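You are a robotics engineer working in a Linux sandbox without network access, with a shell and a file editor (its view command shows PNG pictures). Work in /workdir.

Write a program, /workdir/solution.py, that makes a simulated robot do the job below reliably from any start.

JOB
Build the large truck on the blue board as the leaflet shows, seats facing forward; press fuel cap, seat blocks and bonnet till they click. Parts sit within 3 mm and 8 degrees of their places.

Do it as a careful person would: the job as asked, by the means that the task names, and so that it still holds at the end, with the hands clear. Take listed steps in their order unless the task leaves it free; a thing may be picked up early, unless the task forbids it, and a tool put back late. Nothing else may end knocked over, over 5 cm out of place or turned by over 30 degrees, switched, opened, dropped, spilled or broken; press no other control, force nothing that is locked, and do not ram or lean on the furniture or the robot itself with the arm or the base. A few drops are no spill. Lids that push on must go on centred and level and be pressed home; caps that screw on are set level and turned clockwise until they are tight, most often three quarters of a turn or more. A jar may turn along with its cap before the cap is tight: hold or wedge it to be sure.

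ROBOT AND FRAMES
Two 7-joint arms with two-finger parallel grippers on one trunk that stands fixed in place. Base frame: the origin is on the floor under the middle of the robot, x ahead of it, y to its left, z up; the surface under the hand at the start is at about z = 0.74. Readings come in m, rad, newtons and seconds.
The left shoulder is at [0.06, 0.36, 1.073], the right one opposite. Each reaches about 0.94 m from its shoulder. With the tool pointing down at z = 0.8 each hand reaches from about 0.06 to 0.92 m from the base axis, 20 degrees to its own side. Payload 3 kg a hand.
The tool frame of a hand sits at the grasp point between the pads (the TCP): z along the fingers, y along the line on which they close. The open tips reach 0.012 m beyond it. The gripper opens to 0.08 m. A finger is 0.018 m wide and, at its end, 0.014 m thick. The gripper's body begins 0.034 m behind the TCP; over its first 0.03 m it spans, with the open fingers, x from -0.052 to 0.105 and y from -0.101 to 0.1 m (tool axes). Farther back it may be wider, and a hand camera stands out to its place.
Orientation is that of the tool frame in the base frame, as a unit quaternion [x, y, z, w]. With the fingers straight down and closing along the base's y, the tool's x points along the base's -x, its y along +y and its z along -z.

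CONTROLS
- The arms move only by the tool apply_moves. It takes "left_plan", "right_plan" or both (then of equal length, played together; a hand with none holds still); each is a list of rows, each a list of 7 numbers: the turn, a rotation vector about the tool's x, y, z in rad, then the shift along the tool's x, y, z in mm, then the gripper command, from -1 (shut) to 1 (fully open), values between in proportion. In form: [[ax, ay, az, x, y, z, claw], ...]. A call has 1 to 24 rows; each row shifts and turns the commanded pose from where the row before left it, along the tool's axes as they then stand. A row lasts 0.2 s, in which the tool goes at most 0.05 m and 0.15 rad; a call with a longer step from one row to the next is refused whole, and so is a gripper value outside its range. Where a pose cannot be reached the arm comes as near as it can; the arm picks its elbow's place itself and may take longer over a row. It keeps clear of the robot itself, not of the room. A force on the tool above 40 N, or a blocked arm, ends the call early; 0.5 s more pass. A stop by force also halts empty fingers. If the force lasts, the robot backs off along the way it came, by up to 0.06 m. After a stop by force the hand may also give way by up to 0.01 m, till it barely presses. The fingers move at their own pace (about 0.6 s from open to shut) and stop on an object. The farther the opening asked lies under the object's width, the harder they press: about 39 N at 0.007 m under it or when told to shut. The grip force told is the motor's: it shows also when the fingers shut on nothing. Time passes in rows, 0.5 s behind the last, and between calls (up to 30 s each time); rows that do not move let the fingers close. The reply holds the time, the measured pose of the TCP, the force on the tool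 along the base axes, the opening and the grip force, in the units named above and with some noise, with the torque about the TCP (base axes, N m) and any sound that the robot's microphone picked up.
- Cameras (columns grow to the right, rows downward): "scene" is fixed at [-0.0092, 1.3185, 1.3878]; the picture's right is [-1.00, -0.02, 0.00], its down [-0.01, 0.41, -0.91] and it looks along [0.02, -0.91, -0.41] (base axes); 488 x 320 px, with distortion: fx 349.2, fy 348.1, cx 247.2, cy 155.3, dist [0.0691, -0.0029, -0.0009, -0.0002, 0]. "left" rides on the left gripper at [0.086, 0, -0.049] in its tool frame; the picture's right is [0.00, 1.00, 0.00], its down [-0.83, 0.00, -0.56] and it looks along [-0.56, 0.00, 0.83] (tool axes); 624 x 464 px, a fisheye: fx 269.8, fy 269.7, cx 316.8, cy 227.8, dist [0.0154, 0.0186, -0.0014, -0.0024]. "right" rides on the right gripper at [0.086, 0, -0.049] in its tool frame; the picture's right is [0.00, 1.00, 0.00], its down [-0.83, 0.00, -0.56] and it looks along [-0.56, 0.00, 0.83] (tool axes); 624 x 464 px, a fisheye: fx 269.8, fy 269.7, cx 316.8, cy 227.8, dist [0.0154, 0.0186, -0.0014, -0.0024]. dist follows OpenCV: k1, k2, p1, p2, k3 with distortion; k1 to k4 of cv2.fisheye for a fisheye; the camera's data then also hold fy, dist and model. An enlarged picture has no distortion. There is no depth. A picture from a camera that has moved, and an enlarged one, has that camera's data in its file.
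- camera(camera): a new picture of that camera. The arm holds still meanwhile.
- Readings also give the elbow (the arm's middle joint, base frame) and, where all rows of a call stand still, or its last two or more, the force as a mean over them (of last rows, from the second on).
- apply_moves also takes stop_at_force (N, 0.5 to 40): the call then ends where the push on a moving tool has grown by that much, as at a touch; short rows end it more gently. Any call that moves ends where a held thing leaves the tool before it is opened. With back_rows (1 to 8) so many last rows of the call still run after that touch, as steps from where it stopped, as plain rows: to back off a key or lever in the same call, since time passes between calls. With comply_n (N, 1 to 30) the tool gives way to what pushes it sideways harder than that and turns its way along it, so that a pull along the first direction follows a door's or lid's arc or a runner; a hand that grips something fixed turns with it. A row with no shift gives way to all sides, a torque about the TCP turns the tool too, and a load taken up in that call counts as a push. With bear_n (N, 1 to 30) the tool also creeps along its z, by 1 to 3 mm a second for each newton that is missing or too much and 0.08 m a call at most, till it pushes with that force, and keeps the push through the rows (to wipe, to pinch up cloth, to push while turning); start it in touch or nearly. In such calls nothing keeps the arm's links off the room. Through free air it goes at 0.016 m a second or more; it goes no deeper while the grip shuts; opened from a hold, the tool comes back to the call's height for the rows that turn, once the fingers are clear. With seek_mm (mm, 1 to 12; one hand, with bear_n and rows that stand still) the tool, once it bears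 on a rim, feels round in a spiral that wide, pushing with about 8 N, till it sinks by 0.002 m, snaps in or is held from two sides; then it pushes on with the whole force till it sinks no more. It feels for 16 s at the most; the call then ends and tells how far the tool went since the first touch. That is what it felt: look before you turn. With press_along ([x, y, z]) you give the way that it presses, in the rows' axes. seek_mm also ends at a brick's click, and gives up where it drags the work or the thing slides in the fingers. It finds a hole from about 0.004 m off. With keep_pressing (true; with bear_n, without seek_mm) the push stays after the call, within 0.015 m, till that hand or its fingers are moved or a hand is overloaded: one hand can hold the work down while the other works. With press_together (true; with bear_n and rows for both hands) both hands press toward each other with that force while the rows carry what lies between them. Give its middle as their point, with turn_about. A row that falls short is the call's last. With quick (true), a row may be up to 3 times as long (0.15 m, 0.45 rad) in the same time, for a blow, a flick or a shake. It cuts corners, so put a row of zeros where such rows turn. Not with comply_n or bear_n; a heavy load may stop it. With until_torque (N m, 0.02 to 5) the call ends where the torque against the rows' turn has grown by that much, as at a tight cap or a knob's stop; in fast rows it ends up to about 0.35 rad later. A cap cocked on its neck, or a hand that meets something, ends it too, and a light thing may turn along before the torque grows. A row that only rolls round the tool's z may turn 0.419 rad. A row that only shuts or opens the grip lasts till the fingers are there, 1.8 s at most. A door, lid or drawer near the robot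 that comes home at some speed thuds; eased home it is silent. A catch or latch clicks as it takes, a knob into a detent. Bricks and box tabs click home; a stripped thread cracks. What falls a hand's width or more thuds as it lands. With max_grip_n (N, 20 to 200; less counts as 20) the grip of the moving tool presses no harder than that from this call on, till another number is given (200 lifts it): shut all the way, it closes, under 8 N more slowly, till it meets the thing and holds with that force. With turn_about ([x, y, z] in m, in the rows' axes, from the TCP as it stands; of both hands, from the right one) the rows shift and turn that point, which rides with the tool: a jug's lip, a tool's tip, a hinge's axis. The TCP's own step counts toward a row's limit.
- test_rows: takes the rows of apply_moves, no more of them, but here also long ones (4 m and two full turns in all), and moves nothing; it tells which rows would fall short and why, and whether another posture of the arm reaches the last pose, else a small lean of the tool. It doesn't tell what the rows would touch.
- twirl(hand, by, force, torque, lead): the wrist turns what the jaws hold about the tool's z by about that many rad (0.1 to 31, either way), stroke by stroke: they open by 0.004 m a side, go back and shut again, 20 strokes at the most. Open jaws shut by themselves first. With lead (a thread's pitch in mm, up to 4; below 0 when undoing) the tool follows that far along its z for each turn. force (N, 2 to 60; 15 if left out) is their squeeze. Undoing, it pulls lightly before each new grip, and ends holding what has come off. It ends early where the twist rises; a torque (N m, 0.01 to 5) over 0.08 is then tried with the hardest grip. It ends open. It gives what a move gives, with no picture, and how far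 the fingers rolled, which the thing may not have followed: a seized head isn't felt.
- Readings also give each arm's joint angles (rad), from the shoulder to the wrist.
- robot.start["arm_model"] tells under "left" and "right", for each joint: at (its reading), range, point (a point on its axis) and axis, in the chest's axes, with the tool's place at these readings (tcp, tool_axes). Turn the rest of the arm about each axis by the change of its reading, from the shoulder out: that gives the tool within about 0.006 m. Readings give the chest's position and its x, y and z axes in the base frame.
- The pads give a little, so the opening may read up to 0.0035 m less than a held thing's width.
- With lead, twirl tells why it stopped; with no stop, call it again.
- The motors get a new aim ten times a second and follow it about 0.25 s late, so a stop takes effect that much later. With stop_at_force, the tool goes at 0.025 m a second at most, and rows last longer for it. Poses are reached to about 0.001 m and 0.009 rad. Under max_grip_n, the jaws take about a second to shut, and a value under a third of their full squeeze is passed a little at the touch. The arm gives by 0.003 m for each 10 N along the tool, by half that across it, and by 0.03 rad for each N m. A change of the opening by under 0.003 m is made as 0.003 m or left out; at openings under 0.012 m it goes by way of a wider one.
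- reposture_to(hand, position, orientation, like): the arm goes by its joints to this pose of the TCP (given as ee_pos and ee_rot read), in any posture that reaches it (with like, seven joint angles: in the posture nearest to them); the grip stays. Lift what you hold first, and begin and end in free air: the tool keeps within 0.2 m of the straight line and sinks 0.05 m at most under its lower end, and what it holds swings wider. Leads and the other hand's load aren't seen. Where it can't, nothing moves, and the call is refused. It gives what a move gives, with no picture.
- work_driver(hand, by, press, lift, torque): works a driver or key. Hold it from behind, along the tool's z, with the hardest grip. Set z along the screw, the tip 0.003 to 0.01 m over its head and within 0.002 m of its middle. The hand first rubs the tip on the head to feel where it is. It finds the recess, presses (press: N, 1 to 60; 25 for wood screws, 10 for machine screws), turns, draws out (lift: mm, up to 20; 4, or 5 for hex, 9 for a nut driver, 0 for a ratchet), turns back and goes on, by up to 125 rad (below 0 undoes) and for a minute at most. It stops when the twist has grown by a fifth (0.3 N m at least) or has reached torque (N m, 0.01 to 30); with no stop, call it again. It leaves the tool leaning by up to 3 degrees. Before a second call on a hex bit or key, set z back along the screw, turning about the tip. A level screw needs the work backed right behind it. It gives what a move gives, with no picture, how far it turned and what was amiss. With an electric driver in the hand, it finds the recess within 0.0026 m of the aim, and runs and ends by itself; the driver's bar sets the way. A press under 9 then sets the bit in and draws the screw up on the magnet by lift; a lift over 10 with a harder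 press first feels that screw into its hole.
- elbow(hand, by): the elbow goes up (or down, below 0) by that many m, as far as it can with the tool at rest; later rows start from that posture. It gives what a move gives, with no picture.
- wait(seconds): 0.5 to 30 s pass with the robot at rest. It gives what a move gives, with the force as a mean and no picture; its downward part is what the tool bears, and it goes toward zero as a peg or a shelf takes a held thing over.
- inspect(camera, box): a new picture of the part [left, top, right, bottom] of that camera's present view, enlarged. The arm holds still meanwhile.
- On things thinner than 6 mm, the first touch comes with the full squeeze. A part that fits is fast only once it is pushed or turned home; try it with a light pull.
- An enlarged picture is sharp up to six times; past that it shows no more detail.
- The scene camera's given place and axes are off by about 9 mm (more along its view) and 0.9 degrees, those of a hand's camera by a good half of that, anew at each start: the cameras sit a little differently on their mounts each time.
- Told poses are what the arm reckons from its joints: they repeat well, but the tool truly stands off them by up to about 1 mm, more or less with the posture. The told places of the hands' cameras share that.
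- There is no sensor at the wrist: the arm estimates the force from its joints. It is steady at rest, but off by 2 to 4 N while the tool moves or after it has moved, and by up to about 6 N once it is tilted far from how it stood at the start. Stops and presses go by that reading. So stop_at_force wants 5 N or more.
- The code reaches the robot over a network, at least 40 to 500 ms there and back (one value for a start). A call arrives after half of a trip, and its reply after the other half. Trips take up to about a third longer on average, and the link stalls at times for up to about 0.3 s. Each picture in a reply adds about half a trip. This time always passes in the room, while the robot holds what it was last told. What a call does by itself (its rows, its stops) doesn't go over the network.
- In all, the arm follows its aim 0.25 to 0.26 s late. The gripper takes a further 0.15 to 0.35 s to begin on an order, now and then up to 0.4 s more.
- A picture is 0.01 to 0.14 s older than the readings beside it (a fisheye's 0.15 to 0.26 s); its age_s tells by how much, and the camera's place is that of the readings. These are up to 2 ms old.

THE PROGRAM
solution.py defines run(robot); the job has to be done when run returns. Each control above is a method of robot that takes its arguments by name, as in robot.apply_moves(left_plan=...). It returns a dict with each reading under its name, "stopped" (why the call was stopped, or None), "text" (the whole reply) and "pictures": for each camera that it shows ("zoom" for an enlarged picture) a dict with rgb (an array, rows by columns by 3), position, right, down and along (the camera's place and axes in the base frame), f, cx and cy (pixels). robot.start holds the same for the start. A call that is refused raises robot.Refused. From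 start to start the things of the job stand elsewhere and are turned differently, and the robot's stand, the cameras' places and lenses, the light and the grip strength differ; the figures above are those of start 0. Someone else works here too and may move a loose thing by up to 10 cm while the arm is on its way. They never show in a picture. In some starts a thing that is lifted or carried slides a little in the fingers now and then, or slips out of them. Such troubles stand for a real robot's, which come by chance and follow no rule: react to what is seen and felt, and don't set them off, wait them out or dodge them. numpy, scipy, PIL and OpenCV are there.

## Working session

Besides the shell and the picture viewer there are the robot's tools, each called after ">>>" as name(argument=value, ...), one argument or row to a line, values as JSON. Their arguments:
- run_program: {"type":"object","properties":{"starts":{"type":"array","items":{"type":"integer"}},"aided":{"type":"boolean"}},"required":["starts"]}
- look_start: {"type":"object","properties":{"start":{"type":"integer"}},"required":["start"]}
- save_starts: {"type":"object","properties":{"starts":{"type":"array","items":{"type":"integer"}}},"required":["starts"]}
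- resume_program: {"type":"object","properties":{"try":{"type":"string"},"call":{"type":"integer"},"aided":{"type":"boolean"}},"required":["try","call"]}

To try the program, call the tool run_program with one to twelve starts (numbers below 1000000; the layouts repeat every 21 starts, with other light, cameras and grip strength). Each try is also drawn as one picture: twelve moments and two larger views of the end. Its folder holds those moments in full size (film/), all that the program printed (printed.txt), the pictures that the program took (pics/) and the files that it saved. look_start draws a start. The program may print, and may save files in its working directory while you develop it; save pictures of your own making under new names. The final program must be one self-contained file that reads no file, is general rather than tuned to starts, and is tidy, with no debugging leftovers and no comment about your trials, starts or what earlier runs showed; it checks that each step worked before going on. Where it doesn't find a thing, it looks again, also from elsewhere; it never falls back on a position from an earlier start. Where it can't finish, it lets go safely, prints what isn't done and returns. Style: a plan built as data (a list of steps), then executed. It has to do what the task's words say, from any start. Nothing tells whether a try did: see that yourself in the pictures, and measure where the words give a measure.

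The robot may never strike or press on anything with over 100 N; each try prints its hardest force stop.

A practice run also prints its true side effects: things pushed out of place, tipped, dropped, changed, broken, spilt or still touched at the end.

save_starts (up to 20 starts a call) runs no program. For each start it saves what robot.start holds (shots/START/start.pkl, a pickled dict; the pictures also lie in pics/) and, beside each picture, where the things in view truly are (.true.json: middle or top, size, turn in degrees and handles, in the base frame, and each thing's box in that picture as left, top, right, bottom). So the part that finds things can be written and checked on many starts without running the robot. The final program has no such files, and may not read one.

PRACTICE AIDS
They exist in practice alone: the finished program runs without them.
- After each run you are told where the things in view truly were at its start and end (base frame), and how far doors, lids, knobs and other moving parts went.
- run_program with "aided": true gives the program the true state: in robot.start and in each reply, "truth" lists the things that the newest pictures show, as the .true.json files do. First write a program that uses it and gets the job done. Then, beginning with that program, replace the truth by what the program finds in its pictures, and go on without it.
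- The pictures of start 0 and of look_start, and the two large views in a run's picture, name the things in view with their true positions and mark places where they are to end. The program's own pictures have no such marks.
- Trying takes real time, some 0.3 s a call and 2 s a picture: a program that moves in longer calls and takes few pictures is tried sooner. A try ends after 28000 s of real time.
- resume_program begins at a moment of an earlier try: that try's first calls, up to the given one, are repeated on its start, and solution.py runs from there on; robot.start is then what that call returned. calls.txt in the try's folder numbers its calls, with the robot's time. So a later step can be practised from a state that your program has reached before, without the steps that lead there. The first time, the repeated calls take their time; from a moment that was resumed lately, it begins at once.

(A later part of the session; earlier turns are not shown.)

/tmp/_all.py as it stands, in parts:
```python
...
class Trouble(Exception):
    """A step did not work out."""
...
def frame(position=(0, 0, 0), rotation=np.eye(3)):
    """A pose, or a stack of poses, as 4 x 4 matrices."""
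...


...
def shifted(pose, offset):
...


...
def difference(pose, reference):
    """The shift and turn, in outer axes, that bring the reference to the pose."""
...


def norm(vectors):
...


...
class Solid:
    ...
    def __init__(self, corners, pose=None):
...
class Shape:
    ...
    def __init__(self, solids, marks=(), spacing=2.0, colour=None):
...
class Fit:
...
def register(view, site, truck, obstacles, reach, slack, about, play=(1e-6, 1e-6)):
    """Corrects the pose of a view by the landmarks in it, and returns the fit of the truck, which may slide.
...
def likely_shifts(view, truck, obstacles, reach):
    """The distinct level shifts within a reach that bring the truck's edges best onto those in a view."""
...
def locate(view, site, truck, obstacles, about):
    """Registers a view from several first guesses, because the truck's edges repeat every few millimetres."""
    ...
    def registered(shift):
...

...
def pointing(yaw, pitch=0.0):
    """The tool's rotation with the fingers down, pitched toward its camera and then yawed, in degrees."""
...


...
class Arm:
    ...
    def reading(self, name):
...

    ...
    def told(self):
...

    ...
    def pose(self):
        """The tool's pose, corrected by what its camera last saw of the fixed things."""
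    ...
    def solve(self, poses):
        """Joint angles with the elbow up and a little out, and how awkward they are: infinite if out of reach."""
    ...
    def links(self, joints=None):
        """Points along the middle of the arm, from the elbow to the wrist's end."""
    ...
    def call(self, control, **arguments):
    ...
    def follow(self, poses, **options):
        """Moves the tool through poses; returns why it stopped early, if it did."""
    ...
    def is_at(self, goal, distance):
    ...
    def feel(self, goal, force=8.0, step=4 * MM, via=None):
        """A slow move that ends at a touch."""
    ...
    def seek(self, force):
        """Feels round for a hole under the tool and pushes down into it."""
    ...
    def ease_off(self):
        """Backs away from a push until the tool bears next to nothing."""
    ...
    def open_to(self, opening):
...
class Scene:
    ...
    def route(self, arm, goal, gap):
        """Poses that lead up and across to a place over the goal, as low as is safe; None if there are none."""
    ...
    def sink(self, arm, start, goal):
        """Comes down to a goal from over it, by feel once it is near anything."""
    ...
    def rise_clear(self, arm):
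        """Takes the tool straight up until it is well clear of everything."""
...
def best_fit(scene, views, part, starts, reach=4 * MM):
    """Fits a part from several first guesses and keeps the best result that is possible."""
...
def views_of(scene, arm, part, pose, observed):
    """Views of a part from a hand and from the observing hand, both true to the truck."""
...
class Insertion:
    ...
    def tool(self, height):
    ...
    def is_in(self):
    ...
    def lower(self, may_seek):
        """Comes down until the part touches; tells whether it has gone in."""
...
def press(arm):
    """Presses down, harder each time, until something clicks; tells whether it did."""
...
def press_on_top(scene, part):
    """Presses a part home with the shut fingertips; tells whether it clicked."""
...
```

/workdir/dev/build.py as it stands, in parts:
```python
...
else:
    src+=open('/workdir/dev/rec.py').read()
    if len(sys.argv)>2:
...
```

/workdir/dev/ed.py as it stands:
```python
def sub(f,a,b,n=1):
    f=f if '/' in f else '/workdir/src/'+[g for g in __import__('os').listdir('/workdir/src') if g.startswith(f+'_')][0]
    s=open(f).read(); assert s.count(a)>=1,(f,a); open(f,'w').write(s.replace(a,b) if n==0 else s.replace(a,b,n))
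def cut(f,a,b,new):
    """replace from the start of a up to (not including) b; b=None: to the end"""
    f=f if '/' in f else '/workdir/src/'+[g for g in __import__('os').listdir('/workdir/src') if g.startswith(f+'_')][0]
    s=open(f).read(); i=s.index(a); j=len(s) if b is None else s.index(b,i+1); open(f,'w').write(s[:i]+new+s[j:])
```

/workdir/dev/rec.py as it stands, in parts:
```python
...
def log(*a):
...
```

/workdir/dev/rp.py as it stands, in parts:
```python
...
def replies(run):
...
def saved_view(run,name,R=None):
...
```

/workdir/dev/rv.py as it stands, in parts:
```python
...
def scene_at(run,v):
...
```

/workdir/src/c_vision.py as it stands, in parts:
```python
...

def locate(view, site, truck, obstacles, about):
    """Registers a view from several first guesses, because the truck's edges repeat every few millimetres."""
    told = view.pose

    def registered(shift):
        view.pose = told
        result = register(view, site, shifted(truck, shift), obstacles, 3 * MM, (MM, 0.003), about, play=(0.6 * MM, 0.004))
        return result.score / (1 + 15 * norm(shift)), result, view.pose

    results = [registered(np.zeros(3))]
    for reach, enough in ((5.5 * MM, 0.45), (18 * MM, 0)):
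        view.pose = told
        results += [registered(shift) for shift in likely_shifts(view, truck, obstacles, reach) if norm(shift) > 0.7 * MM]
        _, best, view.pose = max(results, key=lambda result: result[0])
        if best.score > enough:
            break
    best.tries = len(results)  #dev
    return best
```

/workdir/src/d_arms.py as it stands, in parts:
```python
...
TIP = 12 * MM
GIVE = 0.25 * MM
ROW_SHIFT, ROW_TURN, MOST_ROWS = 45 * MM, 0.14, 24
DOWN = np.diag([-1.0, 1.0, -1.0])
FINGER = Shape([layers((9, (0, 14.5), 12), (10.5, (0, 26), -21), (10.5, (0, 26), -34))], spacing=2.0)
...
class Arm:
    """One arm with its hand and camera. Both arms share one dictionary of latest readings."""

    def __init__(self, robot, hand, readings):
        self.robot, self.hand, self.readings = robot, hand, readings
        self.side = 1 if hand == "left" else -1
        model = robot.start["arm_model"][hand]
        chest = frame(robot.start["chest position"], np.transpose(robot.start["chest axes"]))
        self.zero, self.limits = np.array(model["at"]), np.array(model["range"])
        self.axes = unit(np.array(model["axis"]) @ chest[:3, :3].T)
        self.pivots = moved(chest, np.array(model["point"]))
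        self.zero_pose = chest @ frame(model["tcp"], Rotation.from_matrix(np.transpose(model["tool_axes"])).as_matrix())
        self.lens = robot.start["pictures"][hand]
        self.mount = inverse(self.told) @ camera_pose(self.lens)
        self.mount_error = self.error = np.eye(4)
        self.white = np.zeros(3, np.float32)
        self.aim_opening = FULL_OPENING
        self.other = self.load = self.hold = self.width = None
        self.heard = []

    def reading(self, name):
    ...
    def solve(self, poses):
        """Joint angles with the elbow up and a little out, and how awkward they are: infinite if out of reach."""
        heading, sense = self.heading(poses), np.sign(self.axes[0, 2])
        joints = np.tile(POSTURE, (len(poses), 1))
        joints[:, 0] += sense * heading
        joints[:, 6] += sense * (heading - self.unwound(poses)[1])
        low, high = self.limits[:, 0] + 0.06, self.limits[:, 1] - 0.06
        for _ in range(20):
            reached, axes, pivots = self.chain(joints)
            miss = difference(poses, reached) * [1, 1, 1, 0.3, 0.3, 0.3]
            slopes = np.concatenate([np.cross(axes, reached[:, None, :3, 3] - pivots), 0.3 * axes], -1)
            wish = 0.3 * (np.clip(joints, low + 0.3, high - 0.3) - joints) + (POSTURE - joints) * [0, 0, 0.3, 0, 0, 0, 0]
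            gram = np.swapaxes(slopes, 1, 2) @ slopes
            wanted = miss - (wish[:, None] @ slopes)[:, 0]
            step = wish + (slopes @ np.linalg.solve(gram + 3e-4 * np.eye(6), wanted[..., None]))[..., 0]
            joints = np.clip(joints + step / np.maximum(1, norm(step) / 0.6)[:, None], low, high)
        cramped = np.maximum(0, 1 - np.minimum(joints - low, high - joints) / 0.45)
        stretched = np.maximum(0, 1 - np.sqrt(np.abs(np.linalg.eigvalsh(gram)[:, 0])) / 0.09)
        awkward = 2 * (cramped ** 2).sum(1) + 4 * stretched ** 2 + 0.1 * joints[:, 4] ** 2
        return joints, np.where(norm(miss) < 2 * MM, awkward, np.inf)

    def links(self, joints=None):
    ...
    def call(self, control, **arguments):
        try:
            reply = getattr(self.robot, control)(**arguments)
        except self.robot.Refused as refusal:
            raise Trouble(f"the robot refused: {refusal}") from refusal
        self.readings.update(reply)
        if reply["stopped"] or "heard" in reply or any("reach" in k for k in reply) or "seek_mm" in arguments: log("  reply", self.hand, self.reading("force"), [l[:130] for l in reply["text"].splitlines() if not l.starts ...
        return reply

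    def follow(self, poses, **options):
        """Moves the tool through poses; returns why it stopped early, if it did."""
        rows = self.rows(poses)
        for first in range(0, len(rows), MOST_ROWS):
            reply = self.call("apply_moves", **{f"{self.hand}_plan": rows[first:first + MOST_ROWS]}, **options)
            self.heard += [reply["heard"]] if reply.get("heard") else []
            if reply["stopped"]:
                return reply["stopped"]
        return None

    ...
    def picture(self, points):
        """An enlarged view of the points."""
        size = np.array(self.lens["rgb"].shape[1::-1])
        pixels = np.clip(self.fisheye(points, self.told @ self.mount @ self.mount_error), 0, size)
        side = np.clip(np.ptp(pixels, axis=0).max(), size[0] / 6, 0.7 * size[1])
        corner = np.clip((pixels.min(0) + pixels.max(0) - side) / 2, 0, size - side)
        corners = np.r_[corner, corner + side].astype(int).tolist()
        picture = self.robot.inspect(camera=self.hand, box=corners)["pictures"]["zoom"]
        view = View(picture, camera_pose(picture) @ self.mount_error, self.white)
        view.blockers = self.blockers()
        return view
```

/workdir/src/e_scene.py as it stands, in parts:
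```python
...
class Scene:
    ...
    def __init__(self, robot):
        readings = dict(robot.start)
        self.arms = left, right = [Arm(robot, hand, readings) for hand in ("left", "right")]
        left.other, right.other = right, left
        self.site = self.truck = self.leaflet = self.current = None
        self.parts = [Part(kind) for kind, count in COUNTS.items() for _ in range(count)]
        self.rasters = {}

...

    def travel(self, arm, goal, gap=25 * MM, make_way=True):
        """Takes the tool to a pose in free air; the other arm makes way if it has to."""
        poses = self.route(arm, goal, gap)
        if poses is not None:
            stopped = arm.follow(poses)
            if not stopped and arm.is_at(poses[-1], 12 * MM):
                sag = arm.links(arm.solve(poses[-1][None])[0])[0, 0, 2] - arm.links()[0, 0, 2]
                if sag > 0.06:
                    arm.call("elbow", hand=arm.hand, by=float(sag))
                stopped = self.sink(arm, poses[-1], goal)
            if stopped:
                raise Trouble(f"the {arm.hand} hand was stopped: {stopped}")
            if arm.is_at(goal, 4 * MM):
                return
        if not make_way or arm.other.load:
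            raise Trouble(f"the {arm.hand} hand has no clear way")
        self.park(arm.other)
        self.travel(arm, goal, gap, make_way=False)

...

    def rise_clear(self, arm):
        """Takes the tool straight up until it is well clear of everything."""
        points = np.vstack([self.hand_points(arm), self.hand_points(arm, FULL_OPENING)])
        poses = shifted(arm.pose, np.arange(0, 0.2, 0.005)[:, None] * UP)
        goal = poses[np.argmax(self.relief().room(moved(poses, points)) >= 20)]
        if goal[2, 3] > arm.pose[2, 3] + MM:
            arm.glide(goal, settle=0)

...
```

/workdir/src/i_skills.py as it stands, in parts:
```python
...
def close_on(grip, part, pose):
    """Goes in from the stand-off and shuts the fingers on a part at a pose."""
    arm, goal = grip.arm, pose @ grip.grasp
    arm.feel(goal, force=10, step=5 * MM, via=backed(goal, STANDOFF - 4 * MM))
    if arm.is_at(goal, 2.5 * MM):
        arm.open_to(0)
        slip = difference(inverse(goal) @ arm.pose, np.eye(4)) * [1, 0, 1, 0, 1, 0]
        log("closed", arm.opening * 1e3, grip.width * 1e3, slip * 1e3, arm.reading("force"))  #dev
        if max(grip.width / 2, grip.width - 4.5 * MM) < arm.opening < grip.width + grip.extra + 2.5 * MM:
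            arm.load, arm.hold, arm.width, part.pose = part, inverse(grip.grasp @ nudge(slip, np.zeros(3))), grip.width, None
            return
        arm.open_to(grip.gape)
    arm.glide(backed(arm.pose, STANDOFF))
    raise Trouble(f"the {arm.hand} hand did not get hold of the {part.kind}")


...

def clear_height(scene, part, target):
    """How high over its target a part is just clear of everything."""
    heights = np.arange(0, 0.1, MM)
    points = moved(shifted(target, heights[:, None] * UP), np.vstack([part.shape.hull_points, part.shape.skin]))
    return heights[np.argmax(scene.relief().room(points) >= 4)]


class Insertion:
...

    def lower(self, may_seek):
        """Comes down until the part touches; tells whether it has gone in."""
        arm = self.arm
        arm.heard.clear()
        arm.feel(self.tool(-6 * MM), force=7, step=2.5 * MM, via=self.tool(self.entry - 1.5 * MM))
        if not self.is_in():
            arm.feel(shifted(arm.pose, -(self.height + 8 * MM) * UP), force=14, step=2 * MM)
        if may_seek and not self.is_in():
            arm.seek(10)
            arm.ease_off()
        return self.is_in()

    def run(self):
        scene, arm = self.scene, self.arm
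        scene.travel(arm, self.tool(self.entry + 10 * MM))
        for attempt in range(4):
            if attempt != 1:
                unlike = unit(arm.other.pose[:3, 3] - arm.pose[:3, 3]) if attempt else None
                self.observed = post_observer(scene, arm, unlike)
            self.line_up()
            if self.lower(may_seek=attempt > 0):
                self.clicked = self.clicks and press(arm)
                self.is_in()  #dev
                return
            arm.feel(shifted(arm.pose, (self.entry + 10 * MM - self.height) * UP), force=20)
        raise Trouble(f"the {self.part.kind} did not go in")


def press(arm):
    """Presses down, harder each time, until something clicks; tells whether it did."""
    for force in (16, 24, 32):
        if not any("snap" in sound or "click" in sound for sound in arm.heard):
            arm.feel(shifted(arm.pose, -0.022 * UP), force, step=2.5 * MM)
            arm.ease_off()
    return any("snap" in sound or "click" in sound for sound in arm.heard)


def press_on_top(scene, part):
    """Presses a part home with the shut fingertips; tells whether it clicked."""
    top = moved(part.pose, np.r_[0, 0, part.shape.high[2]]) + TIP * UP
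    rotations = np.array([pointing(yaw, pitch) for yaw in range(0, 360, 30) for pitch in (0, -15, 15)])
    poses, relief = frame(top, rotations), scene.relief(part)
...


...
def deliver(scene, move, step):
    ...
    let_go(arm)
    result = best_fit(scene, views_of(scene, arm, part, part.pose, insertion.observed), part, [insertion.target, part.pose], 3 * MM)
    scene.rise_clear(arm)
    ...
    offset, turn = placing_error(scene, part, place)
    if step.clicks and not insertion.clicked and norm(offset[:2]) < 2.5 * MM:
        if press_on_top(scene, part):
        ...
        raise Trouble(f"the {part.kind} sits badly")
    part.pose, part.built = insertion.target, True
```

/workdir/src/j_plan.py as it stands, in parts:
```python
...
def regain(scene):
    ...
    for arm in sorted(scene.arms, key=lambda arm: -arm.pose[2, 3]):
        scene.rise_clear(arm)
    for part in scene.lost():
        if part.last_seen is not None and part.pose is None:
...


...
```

```bash
cd /workdir && export OMP_NUM_THREADS=1 OPENBLAS_NUM_THREADS=1; cat > /tmp/e.py <<'E'
import sys; sys.path.insert(0,'/workdir/dev')
from ed import *
cut('c','    def registered(shift):','    best.tries','''    def registered(shift, share):
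        view.pose = shifted(told, (share - 1) * shift)
        result = register(view, site, shifted(truck, share * shift), obstacles, 3 * MM, (MM, 0.003), about, (0.6 * MM, 0.004))
        return result.score / (1 + 15 * norm(shift)), result, view.pose

    results = [registered(np.zeros(3), 0)]
    for reach, trucks_share in ((5.5 * MM, 0), (18 * MM, 1)):
        view.pose = told
        shifts = likely_shifts(view, truck, obstacles, reach)
        results += [registered(shift, trucks_share) for shift in shifts if norm(shift) > 0.7 * MM]
        _, best, view.pose = max(results, key=lambda result: result[0])
        if best.score > 0.45:
            break
''')
# arms
sub('d','"""One arm with its hand and camera. Both arms share one dictionary of latest readings."""','"""One arm with its hand and camera. Both arms share the latest readings and a list of sounds heard."""')
sub('d','def __init__(self, robot, hand, readings):\n        self.robot, self.hand, self.readings = robot, hand, readings','def __init__(self, robot, hand, readings, sounds):\n        self.robot, self.hand, self.readings, self.sounds = robot, hand, readings, sounds')
sub('d','        self.heard = []\n','        self.misses = []\n')
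sub('d','        self.readings.update(reply)\n','        self.readings.update(reply)\n        self.sounds += [reply["heard"]] if reply.get("heard") else []\n')
sub('d','            self.heard += [reply["heard"]] if reply.get("heard") else []\n','')
sub('d','if reply["stopped"] or "heard" in reply','if reply.get("stopped") or "heard" in reply')
sub('d','self.robot.inspect(camera=self.hand, box=corners)','self.call("inspect", camera=self.hand, box=corners)')
sub('d','''        return joints, np.where(norm(miss) < 2 * MM, awkward, np.inf)
''','''        for missed in self.misses:
            awkward += 6 * (norm(difference(poses, missed) * [1, 1, 1, 0.15, 0.15, 0.15]) < 0.08)
        return joints, np.where(norm(miss) < 2 * MM, awkward, np.inf)

    def is_wound_up(self):
        """Whether the arm has drifted into another posture, in which a joint is near its end."""
        joints = self.reading("joint angles")
        astray = np.abs(joints - self.solve(self.pose[None])[0][0]) > 0.6
        return (astray & (np.abs(joints[:, None] - self.limits).min(1) < 0.25)).any()
''')
sub('d','''    # sight
''','''    def shut_on(self, width):
        """Grips gently. A limit on the force acts too late on thin things, so for them the opening does it."""
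        self.aim_opening = width - 2.5 * MM if width < 6 * MM else 0.0
        self.follow([self.pose] * 2, max_grip_n=GRIP_FORCE)

    def has_clicked(self):
        return any("snap" in sound or "click" in sound for sound in self.sounds)

    # sight
''')
sub('d','GIVE = 0.25 * MM\n','GIVE = 0.25 * MM\nGRIP_FORCE = 20\n')
# scene
sub('e','''        readings = dict(robot.start)
        self.arms = left, right = [Arm(robot, hand, readings) for''','''        readings, sounds = dict(robot.start), []
        self.arms = left, right = [Arm(robot, hand, readings, sounds) for''')
cut('e','    def travel(self','    def rise_clear','''    def go(self, arm, goal, gap):
        """Takes the tool to a pose in free air if there is a way; tells whether it got there."""
        poses = self.route(arm, goal, gap)
        if poses is None:
            return False
        stopped = arm.follow(poses)
        if not stopped and arm.is_at(poses[-1], 12 * MM):
            sag = arm.links(arm.solve(poses[-1][None])[0])[0, 0, 2] - arm.links()[0, 0, 2]
            if sag > 0.06:
                arm.call("elbow", hand=arm.hand, by=float(sag))
            stopped = self.sink(arm, poses[-1], goal)
        if stopped:
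            raise Trouble(f"the {arm.hand} hand was stopped: {stopped}")
        return arm.is_at(goal, 4 * MM)

    def travel(self, arm, goal, gap=25 * MM):
        """Takes the tool to a pose; the arm is unwound and the other one makes way if that is needed."""
        arrived, may_unwind, may_clear = self.go(arm, goal, gap), True, not arm.other.load
        while True:
            if may_unwind and arm.is_wound_up():
                may_unwind = False
                self.unwind(arm)
            elif arrived:
                return
            elif may_clear:
                may_clear = False
                self.park(arm.other)
            else:
                arm.misses.append(goal)
                raise Trouble(f"the {arm.hand} hand has no clear way")
            arrived = self.go(arm, goal, gap)

    def park(self, arm):
        home = frame((0.42, 0.7 * arm.side, self.site[2, 3] + 0.32), pointing(30 * arm.side))
        if not arm.is_at(home, 0.02) and not self.go(arm, home, 5 * MM):
            raise Trouble(f"the {arm.hand} hand cannot get out of the way")

    def unwind(self, arm):
        """Brings the arm back into its usual posture, well away from everything."""
        log("unwind", arm.hand, arm.reading("joint angles"))  #dev
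        self.park(arm)
        arm.call("reposture_to", hand=arm.hand, position=arm.reading("ee_pos").tolist(),
                 orientation=arm.reading("ee_rot").tolist(), like=arm.solve(arm.told[None])[0][0].tolist())
        log("unwound", arm.hand, arm.reading("joint angles"))  #dev

''')
# skills
sub('i','        arm.open_to(0)\n        slip','        arm.shut_on(grip.width)\n        slip')
sub('i','slip * 1e3, arm.reading("force"))','slip * 1e3, arm.reading("grip_force"))')
cut('i','    def lower(self','    def run(self)','''    def lower(self, may_seek):
        """Comes down until the part touches; tells whether it has gone in."""
        arm = self.arm
        arm.sounds.clear()
        arm.feel(self.tool(-5 * MM), force=6, step=1.5 * MM, via=self.tool(self.entry - 1.5 * MM))
        if not self.is_in():
            arm.feel(shifted(arm.pose, -(self.height + 5 * MM) * UP), force=11, step=MM)
        if may_seek and not self.is_in():
            arm.seek(9)
            arm.ease_off()
        return self.is_in()

''')
sub('i','may_seek=attempt > 0):\n                self.clicked = self.clicks and press(arm)','may_seek=attempt > 1):\n                self.clicked = self.clicks and press(arm, (18, 27))')
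cut('i','def press(arm)','def press_on_top','''def press(arm, forces):
    """Presses down slowly, harder each time, until something clicks or slides; tells whether it clicked."""
    start = arm.pose[2, 3]
    for force in forces:
        if not arm.has_clicked() and arm.pose[2, 3] > start - 5 * MM:
            arm.feel(shifted(arm.pose, -(7 * MM + 1.4 * GIVE * force) * UP), force, step=0.8 * MM)
            arm.ease_off()
    return arm.has_clicked()


''')
sub('i','''    arm.heard.clear()
    arm.feel(shifted(pose, -8 * MM * UP))
    clicked = press(arm)
''','''    arm.sounds.clear()
    arm.feel(shifted(pose, -8 * MM * UP), step=2 * MM)
    clicked = press(arm, (18, 27, 33))
''')
cut('i','    result = best_fit(scene, views_of(scene, arm, part, part.pose, insertion.observed)','    scene.rise_clear(arm)\n    log("CHECK"','''    views = views_of(scene, arm, part, part.pose, insertion.observed)
    result = best_fit(scene, views, part, [part.pose, *(insertion.target @ MISFITS)], 3 * MM)
''')
cut('i','    if step.clicks and not insertion.clicked and','    part.pose, part.built','''    if step.clicks and not insertion.clicked:
        if norm(offset[:2]) > 2.5 * MM or turn > np.radians(8) or not press_on_top(scene, part):
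            raise Trouble(f"the {part.kind} did not click")
    elif norm(offset) > 2.5 * MM or turn > np.radians(5):
        raise Trouble(f"the {part.kind} sits badly")
''')
sub('i','def clear_height(','''MISFITS = np.array([at(), at(z=3), at(z=6), *(at(z=3, pitch=9 * side) for side in SIDES),
                    *(at(z=3, roll=9 * side) for side in SIDES)])


def clear_height(''')
E
python3 /tmp/e.py; cat > /tmp/q.py <<'E'
import sys; sys.path.insert(0,'/workdir/dev')
from rv import *
run='runs/014_start1'; R=replies(run); v=saved_view(run,262,R); sc=scene_at(run,v)
for arm in sc.arms:
    print(arm.solve(frame((0.42, 0.7 * arm.side, 1.065), pointing(30 * arm.side))[None]), arm.is_wound_up())
E
python3 /tmp/q.py; python3 dev/t_loc.py 014_start1 115 175 | cut -c1-100; python3 dev/build.py dev/main_exp.py
```

```text
(array([[-1.33, -0.17,  0.55,  2.26,  0.11,  1.04, -0.31]]), array([0.])) False
(array([[-1.33, -0.17,  0.55,  2.25,  0.1 ,  1.04, -0.31]]), array([0.])) True
117 right 0.47 791 2 [-0.25 -0.11 -0.32 -1.4   0.29 -0.96] [ 0.3   0.41 -0.22] 0.5s
118 left 0.68 654 2 [ 0.44  1.88 -1.23  1.83  1.51  0.75] [ 0.33  0.4  -1.02] 0.4s
120 right 0.47 625 1 [-0.12 -0.15 -0.25 -1.41  0.7  -1.05] [0.24 0.43 0.28] 0.3s
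121 left 0.71 591 2 [ 0.47  1.96 -0.91  2.16  0.89  0.56] [ 0.35  0.48 -0.96] 0.4s
125 right 0.48 771 2 [-0.19 -0.12 -0.25 -1.55  0.25 -0.92] [ 0.24  0.48 -0.05] 0.5s
126 left 0.70 638 2 [ 0.51  1.86 -1.03  1.62  2.25  0.85] [ 0.29  0.35 -1.22] 0.7s
128 right 0.48 617 1 [-0.25 -0.11 -0.29 -1.51  0.41 -1.28] [0.25 0.39 0.38] 0.3s
129 left 0.73 592 2 [ 0.53  1.95 -0.87  2.3   1.12  0.45] [ 0.29  0.41 -1.  ] 0.5s
140 right 0.43 918 5 [-0.28 -5.23 -0.84 -0.63  1.3  -1.29] [-0.09  0.94  8.71] 1.3s
141 left 0.67 524 2 [ 0.22 -3.49 -0.81  1.79  0.65 -0.47] [-0.21  1.1  10.56] 0.3s
168 right 0.57 702 2 [ 0.08 -5.43  0.18  0.19  2.4  -2.6 ] [-0.11  1.78 11.11] 0.5s
169 left 0.66 563 2 [ 0.09 -2.71 -0.85  1.9   1.45  0.87] [-0.55  1.81 12.18] 0.4s
171 right 0.63 600 3 [-0.39 -5.25  0.29 -2.19 -0.56 -1.1 ] [-0.37  1.73 13.04] 0.6s
172 left 0.67 496 2 [ 0.15 -2.87 -0.78  1.95  1.01  1.18] [-0.57  1.78 12.82] 0.4s
2231 lines
```

```bash
cd /workdir && export OMP_NUM_THREADS=1 OPENBLAS_NUM_THREADS=1; cat > /tmp/e.py <<'E'
import sys; sys.path.insert(0,'/workdir/dev')
from ed import *
cut('c','    def registered(shift, share):','        _, best, view.pose','''    def registered(shift):
        slid = shift * (norm(shift) > ARM_ERROR)
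        view.pose = shifted(told, slid - shift)
        result = register(view, site, shifted(truck, slid), obstacles, 3 * MM, (MM, 0.003), about, (0.6 * MM, 0.004))
        return result.score / (1 + 15 * norm(shift)), result, view.pose

    results = [registered(np.zeros(3))]
    for reach in (5.5 * MM, 18 * MM):
        view.pose = told
        results += [registered(shift) for shift in likely_shifts(view, truck, obstacles, reach) if norm(shift) > 0.7 * MM]
''')
sub('c','def locate(view','ARM_ERROR = 2.8 * MM\n\n\ndef locate(view')
sub('c',"""because the truck's edges repeat every few millimetres.\"\"\"""","""because the truck's edges repeat every few millimetres.

    A shift that is too large for an error of the arm means that the truck has slid.
    \"\"\"""")
E
python3 /tmp/e.py; python3 dev/t_loc.py 014_start1 125 175 | cut -c1-100; python3 dev/build.py dev/main_exp.py
```

```text
125 right 0.47 764 1 [-0.22 -0.06 -0.17 -1.7   0.12 -0.92] [0.17 0.57 0.2 ] 0.4s
126 left 0.70 640 2 [ 0.42  1.89 -1.02  1.66  2.02  1.12] [ 0.22  0.37 -0.97] 0.4s
128 right 0.48 616 1 [-0.26 -0.1  -0.28 -1.55  0.4  -1.29] [0.23 0.4  0.43] 0.3s
129 left 0.73 592 2 [ 0.52  1.96 -0.87  2.3   1.12  0.46] [ 0.28  0.42 -0.98] 0.5s
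140 right 0.44 905 5 [-0.64 -0.51 -0.41 -1.04  0.72 -2.3 ] [-0.54  6.2   8.51] 1.4s
141 left 0.67 569 2 [-0.01  1.27 -0.77  2.01  0.27 -0.58] [-0.43  5.86 10.47] 0.3s
168 right 0.60 694 2 [-0.37 -0.86  0.52 -2.72 -0.93 -0.45] [-0.38  6.12 12.94] 0.5s
169 left 0.67 588 2 [ 0.07  1.35 -0.86  1.86  1.46  1.16] [-0.57  5.89 12.46] 0.5s
171 right 0.63 572 2 [-0.28 -0.72  0.25 -2.47 -0.45 -0.62] [-0.36  6.11 13.71] 0.5s
172 left 0.68 521 3 [ 0.16  1.24 -0.79  2.18  1.07  1.1 ] [-0.57  5.89 12.81] 0.7s
2237 lines
```

>>> run_program(
  starts=[0,1],
)

```text
start 0: the program ran to its end; ended at 2237 s after 1069 calls; force stops 0; side effects: lorry door is still touched; picture: runs/019_start0/film.png
truly, at the start (base frame, m): black dashboard middle [0.261, 0.241, 0.772], turned 14.0 degrees; green truck seat middle [0.38, 0.478, 0.76], turned 30.0 degrees; green truck seat middle [0.348, 0.263, 0.766], turned -98.0 degrees; green truck seat middle [0.273, -0.137, 0.766], turned -77.0 degrees; green truck seat middle [0.573, 0.12, 0.76], turned 94.0 degrees; grey engine block middle [0.571, -0.311, 0.754], turned 76.0 degrees; truck windscreen middle [0.355, 0.446, 0.774], turned -90.0 degrees; cab back panel middle [0.355, 0.359, 0.774], turned -90.0 degrees; cab door panel middle [0.55, 0.42, 0.781], turned -90.0 degrees; cab door panel middle [0.55, 0.31, 0.781], turned -90.0 degrees; cab door panel middle [0.485, 0.42, 0.781], turned -90.0 degrees; cab door panel middle [0.485, 0.31, 0.781], turned -90.0 degrees; cab roof middle [0.323, -0.284, 0.756], turned -78.0 degrees; large spare tyre middle [0.547, -0.196, 0.755], turned -86.0 degrees; red fuel cap middle [0.27, 0.101, 0.752], turned 36.0 degrees; slotted seat block middle [0.483, -0.302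, 0.754], turned -72.0 degrees
truly, at the end (base frame, m): black dashboard middle [0.464, 0.014, 0.804], turned -91.0 degrees; green truck seat middle [0.493, 0.048, 0.813], turned -90.0 degrees; green truck seat middle [0.493, 0.096, 0.813], turned -91.0 degrees; green truck seat middle [0.438, 0.097, 0.813], turned -92.0 degrees; green truck seat middle [0.437, 0.049, 0.813], turned -90.0 degrees; grey engine block middle [0.464, -0.048, 0.8], turned 89.0 degrees; truck windscreen middle [0.464, -0.003, 0.822], turned -91.0 degrees; cab back panel middle [0.465, 0.119, 0.822], turned -91.0 degrees; cab door panel middle [0.521, 0.032, 0.9], turned 90.0 degrees; cab door panel middle [0.519, 0.338, 0.752], turned -180.0 degrees; cab door panel middle [0.522, 0.03, 0.813], turned 89.0 degrees; cab door panel middle [0.523, 0.086, 0.813], turned 89.0 degrees; cab roof middle [0.323, -0.284, 0.756], turned -78.0 degrees; large spare tyre middle [0.547, -0.196, 0.755], turned -86.0 degrees; red fuel cap middle [0.415, 0.147, 0.818], turned -108.0 degrees; slotted seat block middle [0.437, 0.097, 0.786], turned -91.0 degrees
seat block: the seat block was not where it had been
seat block: the seat block was not where it had been
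seat: the seat did not stay in its place
engine: the right hand was stopped: stopped in row 12 (right hand): the held thing left the tool; the commanded pose is now the measured one
door: the door was not where it had been
door: the door was not where it had been
door: the door was not where it had been
door: the door was not where it had been
door: the door sits badly
door: the door was not where it had been
door: the door did not go in
door: the door did not go in
door: the door did not go in
door: the door did not go in
FAILED step 15
15 built, t 2236 real 2831 cpu 478

start 1: the program ran to its end; ended at 1769 s after 800 calls; force stops 0; side effects: none; picture: runs/019_start1/film.png
truly, at the start (base frame, m): black dashboard middle [0.435, 0.29, 0.772], turned 149.0 degrees; green truck seat middle [0.239, 0.246, 0.755], turned 161.0 degrees; green truck seat middle [0.618, 0.166, 0.755], turned -174.0 degrees; green truck seat middle [0.234, 0.193, 0.755], turned 167.0 degrees; green truck seat middle [0.411, -0.135, 0.765], turned -12.0 degrees; grey engine block middle [0.588, -0.098, 0.754], turned -20.0 degrees; truck windscreen middle [0.355, 0.446, 0.774], turned -90.0 degrees; cab back panel middle [0.355, 0.359, 0.774], turned -90.0 degrees; cab door panel middle [0.55, 0.42, 0.781], turned -90.0 degrees; cab door panel middle [0.55, 0.31, 0.781], turned -90.0 degrees; cab door panel middle [0.485, 0.42, 0.781], turned -90.0 degrees; cab door panel middle [0.485, 0.31, 0.781], turned -90.0 degrees; cab roof middle [0.333, -0.298, 0.756], turned -22.0 degrees; large spare tyre middle [0.485, -0.332, 0.755], turned -173.0 degrees; red fuel cap middle [0.267, 0.028, 0.752], turned -163.0 degrees; slotted seat block middle [0.583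, 0.082, 0.754], turned 88.0 degrees
truly, at the end (base frame, m): black dashboard middle [0.467, 0.018, 0.804], turned -90.0 degrees; green truck seat middle [0.495, 0.1, 0.813], turned -90.0 degrees; green truck seat middle [0.439, 0.099, 0.813], turned -90.0 degrees; green truck seat middle [0.495, 0.052, 0.813], turned -90.0 degrees; green truck seat middle [0.439, 0.052, 0.813], turned -90.0 degrees; grey engine block middle [0.467, -0.044, 0.8], turned -90.0 degrees; truck windscreen middle [0.467, 0.001, 0.822], turned -90.0 degrees; cab back panel middle [0.467, 0.123, 0.822], turned -90.0 degrees; cab door panel middle [0.525, 0.09, 0.813], turned -90.0 degrees; cab door panel middle [0.41, 0.033, 0.813], turned -90.0 degrees; cab door panel middle [0.525, 0.034, 0.813], turned -90.0 degrees; cab door panel middle [0.41, 0.09, 0.813], turned -90.0 degrees; cab roof middle [0.333, -0.298, 0.756], turned -22.0 degrees; large spare tyre middle [0.485, -0.332, 0.755], turned -173.0 degrees; red fuel cap middle [0.416, 0.15, 0.818], turned 61.0 degrees; slotted seat block middle [0.439, 0.052, 0.786], turned 90.0 degrees
seat: the seat was not where it had been
roof: the right hand has no clear way
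roof: the right hand has no clear way
roof: the right hand has no clear way
roof: the right hand has no clear way
roof: the right hand has no clear way
roof: the right hand has no clear way
roof: the right hand has no clear way
roof: the right hand has no clear way
roof: the right hand has no clear way
roof: the right hand has no clear way
FAILED step 18
18 built, t 1768 real 2052 cpu 424
```

```bash
cd /workdir; cat > dev/lg.sh <<'E'
#!/bin/bash
# lg.sh RUN from-regex to-regex [grep pattern]
sed -n "/$2/,/$3/p" runs/$1/log.txt | grep -E "${4:-STEP|move|closed|pass|line up|height|CHECK|reply|rouble|wound|unwind|aside|observer}" | grep -vE "reply.*\[.stopped in row [0-9]+ \((left|right) hand\): the force on the tool changed" | sed -E 's/\[ +/[/g; s/ +/ /g; s/ [0-9]+s\]/]/; s/., .stopped in row [0-9]+ \((left|right) hand\): the force on the tool changed.*//; s/the (left|right) tool went since the first touch/went/; s/stopped in row [0-9]+ \((left|right) hand\)//; s/\. / /g; s/([0-9]\.[0-9])[0-9]+ /\1 /g; s/array//g' | uniq | cut -c1-${W:-150}
E
dev/lg.sh 019_start1 "STEP 0 " "STEP 18 " "STEP|height|CHECK|heard|rouble|wound|unwind|aside" | awk '/STEP/{printf "\n%s",$0;next} /height/{printf " | h %s %s %s",$3,$4,$5;next} {sub(/^\[[0-9]+\]/,""); printf " |%s",$0}' | sed -E 's/reply (left|right) \[[^]]*\] //g'; echo; dev/lg.sh 019_start1 "STEP 18 " "XX" | head -12
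```

```text
[55] === STEP 0 fuel cap | unwind left [-2.7 0.4 2.5 2.7 0.4 0.9 -2.05] | unwound left [-1.2 -0.1 0.5 2.2 0.1 1.0 -0.31] | h [0.2 0.6 1.8 | ['heard: snap | h [-0.3 0.5 -1.7 | CHECK fuel cap 0.5 145 [0.1 -0.0 0.2 -2.0 -11.7 39.9 ] True
[86] === STEP 1 seat block | h [0.0 0.3 5.4 | h [0.4 -0.1 5.0 | h [0.5 -0.1 4.6 | h [0.8 0.0 4.6 | h [0 -0.0 4.4 | h [-0.2 0.0 4.6 | h [3.1 -0.4 0.6 | ['heard: snap | h [3.1 -0.2 -1.3 | CHECK seat block 0.5 205 [1.4 2.0 -0.0 4.2 6.2 6.08] True
[137] === STEP 2 seat block | h [0.6 -1 1.4 | ['heard: snap | h [0.4 -1.3 -1.1 | CHECK seat block 0.5 269 [0.2 -0.6 0.1 8.5 2.8 5.45] True
[171] === STEP 3 seat block | h [0.2 -0.4 0.8 | ['heard: snap | h [0.5 -0.5 -0.3 | CHECK seat block 0.6 138 [0.1 -0.6 -1.2 -9.1 -17.7 5.83] True
[201] === STEP 4 seat block | h [-0.0 -0.0 1.1 | ['heard: snap | h [0.3 0.0 -0.4 | CHECK seat block 0.6 143 [1.4 -0.0 -1.5 -1.1 -28.3 3.09] True
[226] === STEP 5 dashboard | h [-0.1 0.3 -0.0 | CHECK dashboard 0.3 620 [0.0 0.9 -0.2 13.5 -4.6 1.77] False
[253] === STEP 6 seat | Trouble the seat was not where it had been  | h [-0.0 -1.0 9.9 | h [-0.0 -0.9 9.9 | h [0.3 0.0 9.7 | h [0.4 0.1 9.7 | h [0.5 -0.1 9.6 | h [0.5 -0.2 9.5 | h [-0.5 -2.0 0.8 | CHECK seat 0.3 267 [-0.3 -1.8 0.1 -53.2 0.4 1.77] False
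[330] === STEP 7 seat | h [-0.2 0.2 9.6 | h [-0.2 0.9 9.6 | h [-0.7 0.0 9.8 | h [-0.5 0.5 9.6 | h [0.0 1.5 2.1 | CHECK seat 0.2 832 [0.2 0.2 -0.3 9.6 -0.5 -2.31] False
[396] === STEP 8 seat | h [0.3 0.0 1.5 | CHECK seat 0.3 788 [-0.2 -0.0 1.4 -0.5 11.8 1.34] False
[443] === STEP 9 seat | h [0.0 0.2 1.5 | CHECK seat 0.2 800 [-0.0 0.4 1.5 2.4 7.4 1.55] False
[490] === STEP 10 engine | aside engine right 34.0 0.0 [3 0 19 -180 -15 -180.] | aside engine right 34.0 0.0 [0 0 17 0 0 180.] | h [-0.0 0.2 2.3 | CHECK engine 0.4 700 [-0.0 0.0 2.1 0 -4.0 0.75] False
[555] === STEP 11 bonnet | unwind left [2.8 -1.7 -1.6 2.1 -1.7 1.5 -1.22] | unwound left [-1.2 -0.1 0.4 2.2 0.0 1.0 -0.3 ] | h [0.2 -0.1 2.0 | ['heard: snap | h [0.2 -0.3 0.8 | CHECK bonnet 0.2 863 [0.1 0.0 1.2 11.3 3.1 -2.29] True
[592] === STEP 12 back panel | h [-0.1 -0.4 0.2 | CHECK back panel 0.5 466 [-0.3 0.6 0.1 29.9 1.3 -1.68] False
[620] === STEP 13 windscreen | h [0.2 -0.2 0.0 | CHECK windscreen 0.5 454 [-0.4 0.1 0.0 -2.3 1.6 4.75] False
[649] === STEP 14 door | h [-0.1 -0.1 0.6 | CHECK door 0.6 148 [-0.3 -0.2 0.0 6.1 -1.8 -2.54] False
[680] === STEP 15 door | h [0.1 -0.5 0.1 | CHECK door 0.5 175 [-0.9 0.0 0.1 0.8 11.4 -1.94] False
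[713] === STEP 16 door | h [1.0 -1.1 29.1 | h [1.1 -0.7 29.1 | h [0.9 -1.4 29.2 | h [0.9 -1.6 28.9 | h [1.1 -1.2 28.7 | h [1.1 -1.6 28.7 | h [-0.2 0.6 25.1 | h [-0.3 -0.5 -0.3 | CHECK door 0.4 128 [-0.5 -0.0 -0.1 0.8 25.6 -3.25] False
[769] === STEP 17 door | h [-0.2 -0.5 -0.0 | CHECK door 0.5 60 [-0.1 0.8 0.5 1.1 0.2 0.62] False
[798] === STEP 18 roof
[798] === STEP 18 roof
[800] Trouble the right hand has no clear way 
```

```bash
cd /workdir && cat > dev/st.sh <<'E'
#!/bin/bash
# st.sh RUN from to : one line per step
dev/lg.sh $1 "${2:-STEP 0 }" "${3:-XXX}" "STEP|height|CHECK|heard|rouble|unwind|aside|no clear" | awk '/STEP/{printf "\n%s",$0;next} /height/{printf " | h %s %s %s",$3,$4,$5;next} /Trouble/{printf " |%s",$0;next} {sub(/^\[[0-9]+\]/,""); printf " |%s",$0}' | sed -E 's/reply (left|right) \[[^]]*\] //g; s/unwind (left|right) \[[^]]*\]/unwind/g; s/\[.heard: //g; s/=== STEP //; s/h \[/h /g; s/Trouble the/!/g; s/ (True|False)//g'; echo
E
chmod +x dev/st.sh; dev/st.sh 019_start0
```

```text
[54] 0 fuel cap | h -0.0 0.1 1.4 | snap | h -0.1 0.2 -2.5 | CHECK fuel cap 0.5 142 [0.0 0.0 0.2 -0.1 -1.0 20.99]
[87] 1 seat block | h 0.3 -0.2 1.7 | snap | h 0.2 0.2 -1.0 | CHECK seat block 0.7 132 [-0.0 0.2 0.0 6.5 -6.8 1.59]
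[115] 2 seat block |[124] ! seat block was not where it had been  | h -0 0.0 1.1 | snap | h 0.0 0.7 -3.1 | CHECK seat block 0.7 160 [-0.1 -0.8 0.2 4.7 -0.2 0.11]
[160] 3 seat block | h 0.6 -0.0 1.2 | snap | h 2.3 0.2 -6.1 | CHECK seat block 0.6 251 [-0 0.2 0.1 8.3 -0.7 -1.55]
[192] 4 seat block | aside seat block left 28.0 9.0 [-0 -11 18 104 -29 -179.] |[219] ! seat block was not where it had been  | h -0.1 0.1 1.4 | snap | h -0.4 -0.6 -0.2 | CHECK seat block 0.6 238 [-0.5 0.0 0.1 8.6 -0.3 -1.21]
[259] 5 dashboard | h -0.0 -0.3 0.1 | CHECK dashboard 0.4 595 [0.2 -0.5 -0.1 -5.8 0.8 2.3 ]
[289] 6 seat | h 0.1 0.3 1.6 | CHECK seat 0.3 755 [0.0 0.1 1.5 13.0 5.3 8.36]
[337] 7 seat | h -0.0 -0.2 0.5 | CHECK seat 0.4 624 [0.1 -0.0 1.3 4.7 0.5 1.82]
[367] 8 seat | h -0.0 0.5 9.6 | h -0.0 1.6 8.7 | h 0.8 -0.6 10.0 | h 0.7 0.2 8.9 | unwind | h -0.5 -0.3 9.8 | h -0.4 0.6 9.3 | h 0.2 1.8 -1.5 | CHECK seat 0.1 836 [0.4 -0.0 3.1 -124.2 33.0 18.02] |[441] ! seat did not stay in its place  | h 0.3 -0.5 1.5 | CHECK seat 0.3 792 [0.3 -0.3 1.3 4.4 1.5 -6.51]
[500] 9 seat | no observer the left hand has no clear way | h -0.2 0.1 0.9 | CHECK seat 0.4 522 [-0.5 -0.4 -0.1 -14.1 10.2 1.42]
[548] 10 engine |[559] ! right hand was stopped: : the held thing left the tool; the commanded pose is now the measured one  | h 0.3 0.1 2.0 | CHECK engine 0.5 660 [0.3 -0.3 2.0 -0.4 1.5 -0.64]
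[592] 11 bonnet | h -0.5 0.1 5.7 | h -0.3 0.0 1.6 | snap | h -0.4 -0.1 0.4 | CHECK bonnet 0.3 883 [-0.2 0.0 1.0 -3.2 2.0 -0.45]
[623] 12 back panel | h 0.0 0.2 -2.8 | CHECK back panel 0.6 410 [0.2 0.0 -0.1 17.1 0.8 -0.04]
[653] 13 windscreen | h -0.4 0.4 0.4 | CHECK windscreen 0.5 472 [0.0 -0.6 0.1 -37.5 1.0 1.13]
[684] 14 door | h 0.2 -0.0 0.4 | CHECK door 0.5 194 [0.0 -0.4 0.1 -5.5 -2.5 -3.81]
[717] 15 door |[719] ! door was not where it had been  |[729] ! door was not where it had been  |[739] ! door was not where it had been  |[749] ! door was not where it had been  | h 0.4 -1.2 28.6 | h 0.8 1.0 26.5 | h 0.3 -1 28.1 | h 0.7 0.2 26.8 | h 0.2 0.4 5.8 | h 0.1 0.5 5.6 | h 0.3 0.3 -0.3 | CHECK door 0.3 44 [-0.4 -0.3 3.8 -180.5 21.6 9.12] |[809] ! door sits badly  |[811] ! door was not where it had been  | h 0.5 0.1 72 | h 1.2 0.2 71.8 | h 0.2 -0.3 72.1 | h 1.2 -0.4 71.9 | h -0.1 -0.1 72.4 | h 0.7 -0.4 72.3 | h -2.1 -0.2 71.5 | h 0.6 -0.4 72.0 | h 1.1 -0.3 71.9 | h -1.3 2.1 71.0 |[942] ! door did not go in  | h 0.4 -0.4 71.9 | h 1.1 -0.1 71.8 | h 0.5 0.3 72.0 | h 1.4 0.1 72.0 | h 0.2 -0.0 72.1 | h 1.3 -0.2 72.1 | h 0.9 2.3 70.9 | h 0.3 0.1 71.8 | h 0.7 -0.4 71.8 | h -2.4 -0.1 71.5 |[983] ! door did not go in  | h 0.7 -0.5 71.9 | h 1.1 -0.9 71.8 | h 0.6 -0.2 72.2 | h 1.3 -0.7 72.1 | h 0.2 -0.3 72.0 | h 0.5 -0.7 72.0 | h -0.5 3.5 71.8 | h -0.4 -0.1 72.0 | h 0.3 -0.4 71.9 | h -0.6 1.9 71.4 |[1026] ! door did not go in  | h -0.4 -0.3 72.2 | h -0.0 -0.6 72.1 | h 0.3 -0.6 72.3 | h 0.6 -1.3 72.2 | no observer the left hand has no clear way | no observer the left hand has no clear way | h 1.5 -0.2 71.8 | h 1.5 -0.3 71.8 | h -1.2 0.1 71.9 | h 0.6 0.2 72.0 | h 0.8 -0.1 71.9 | h -1.1 2.2 71.9 |[1069] ! door did not go in 
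```

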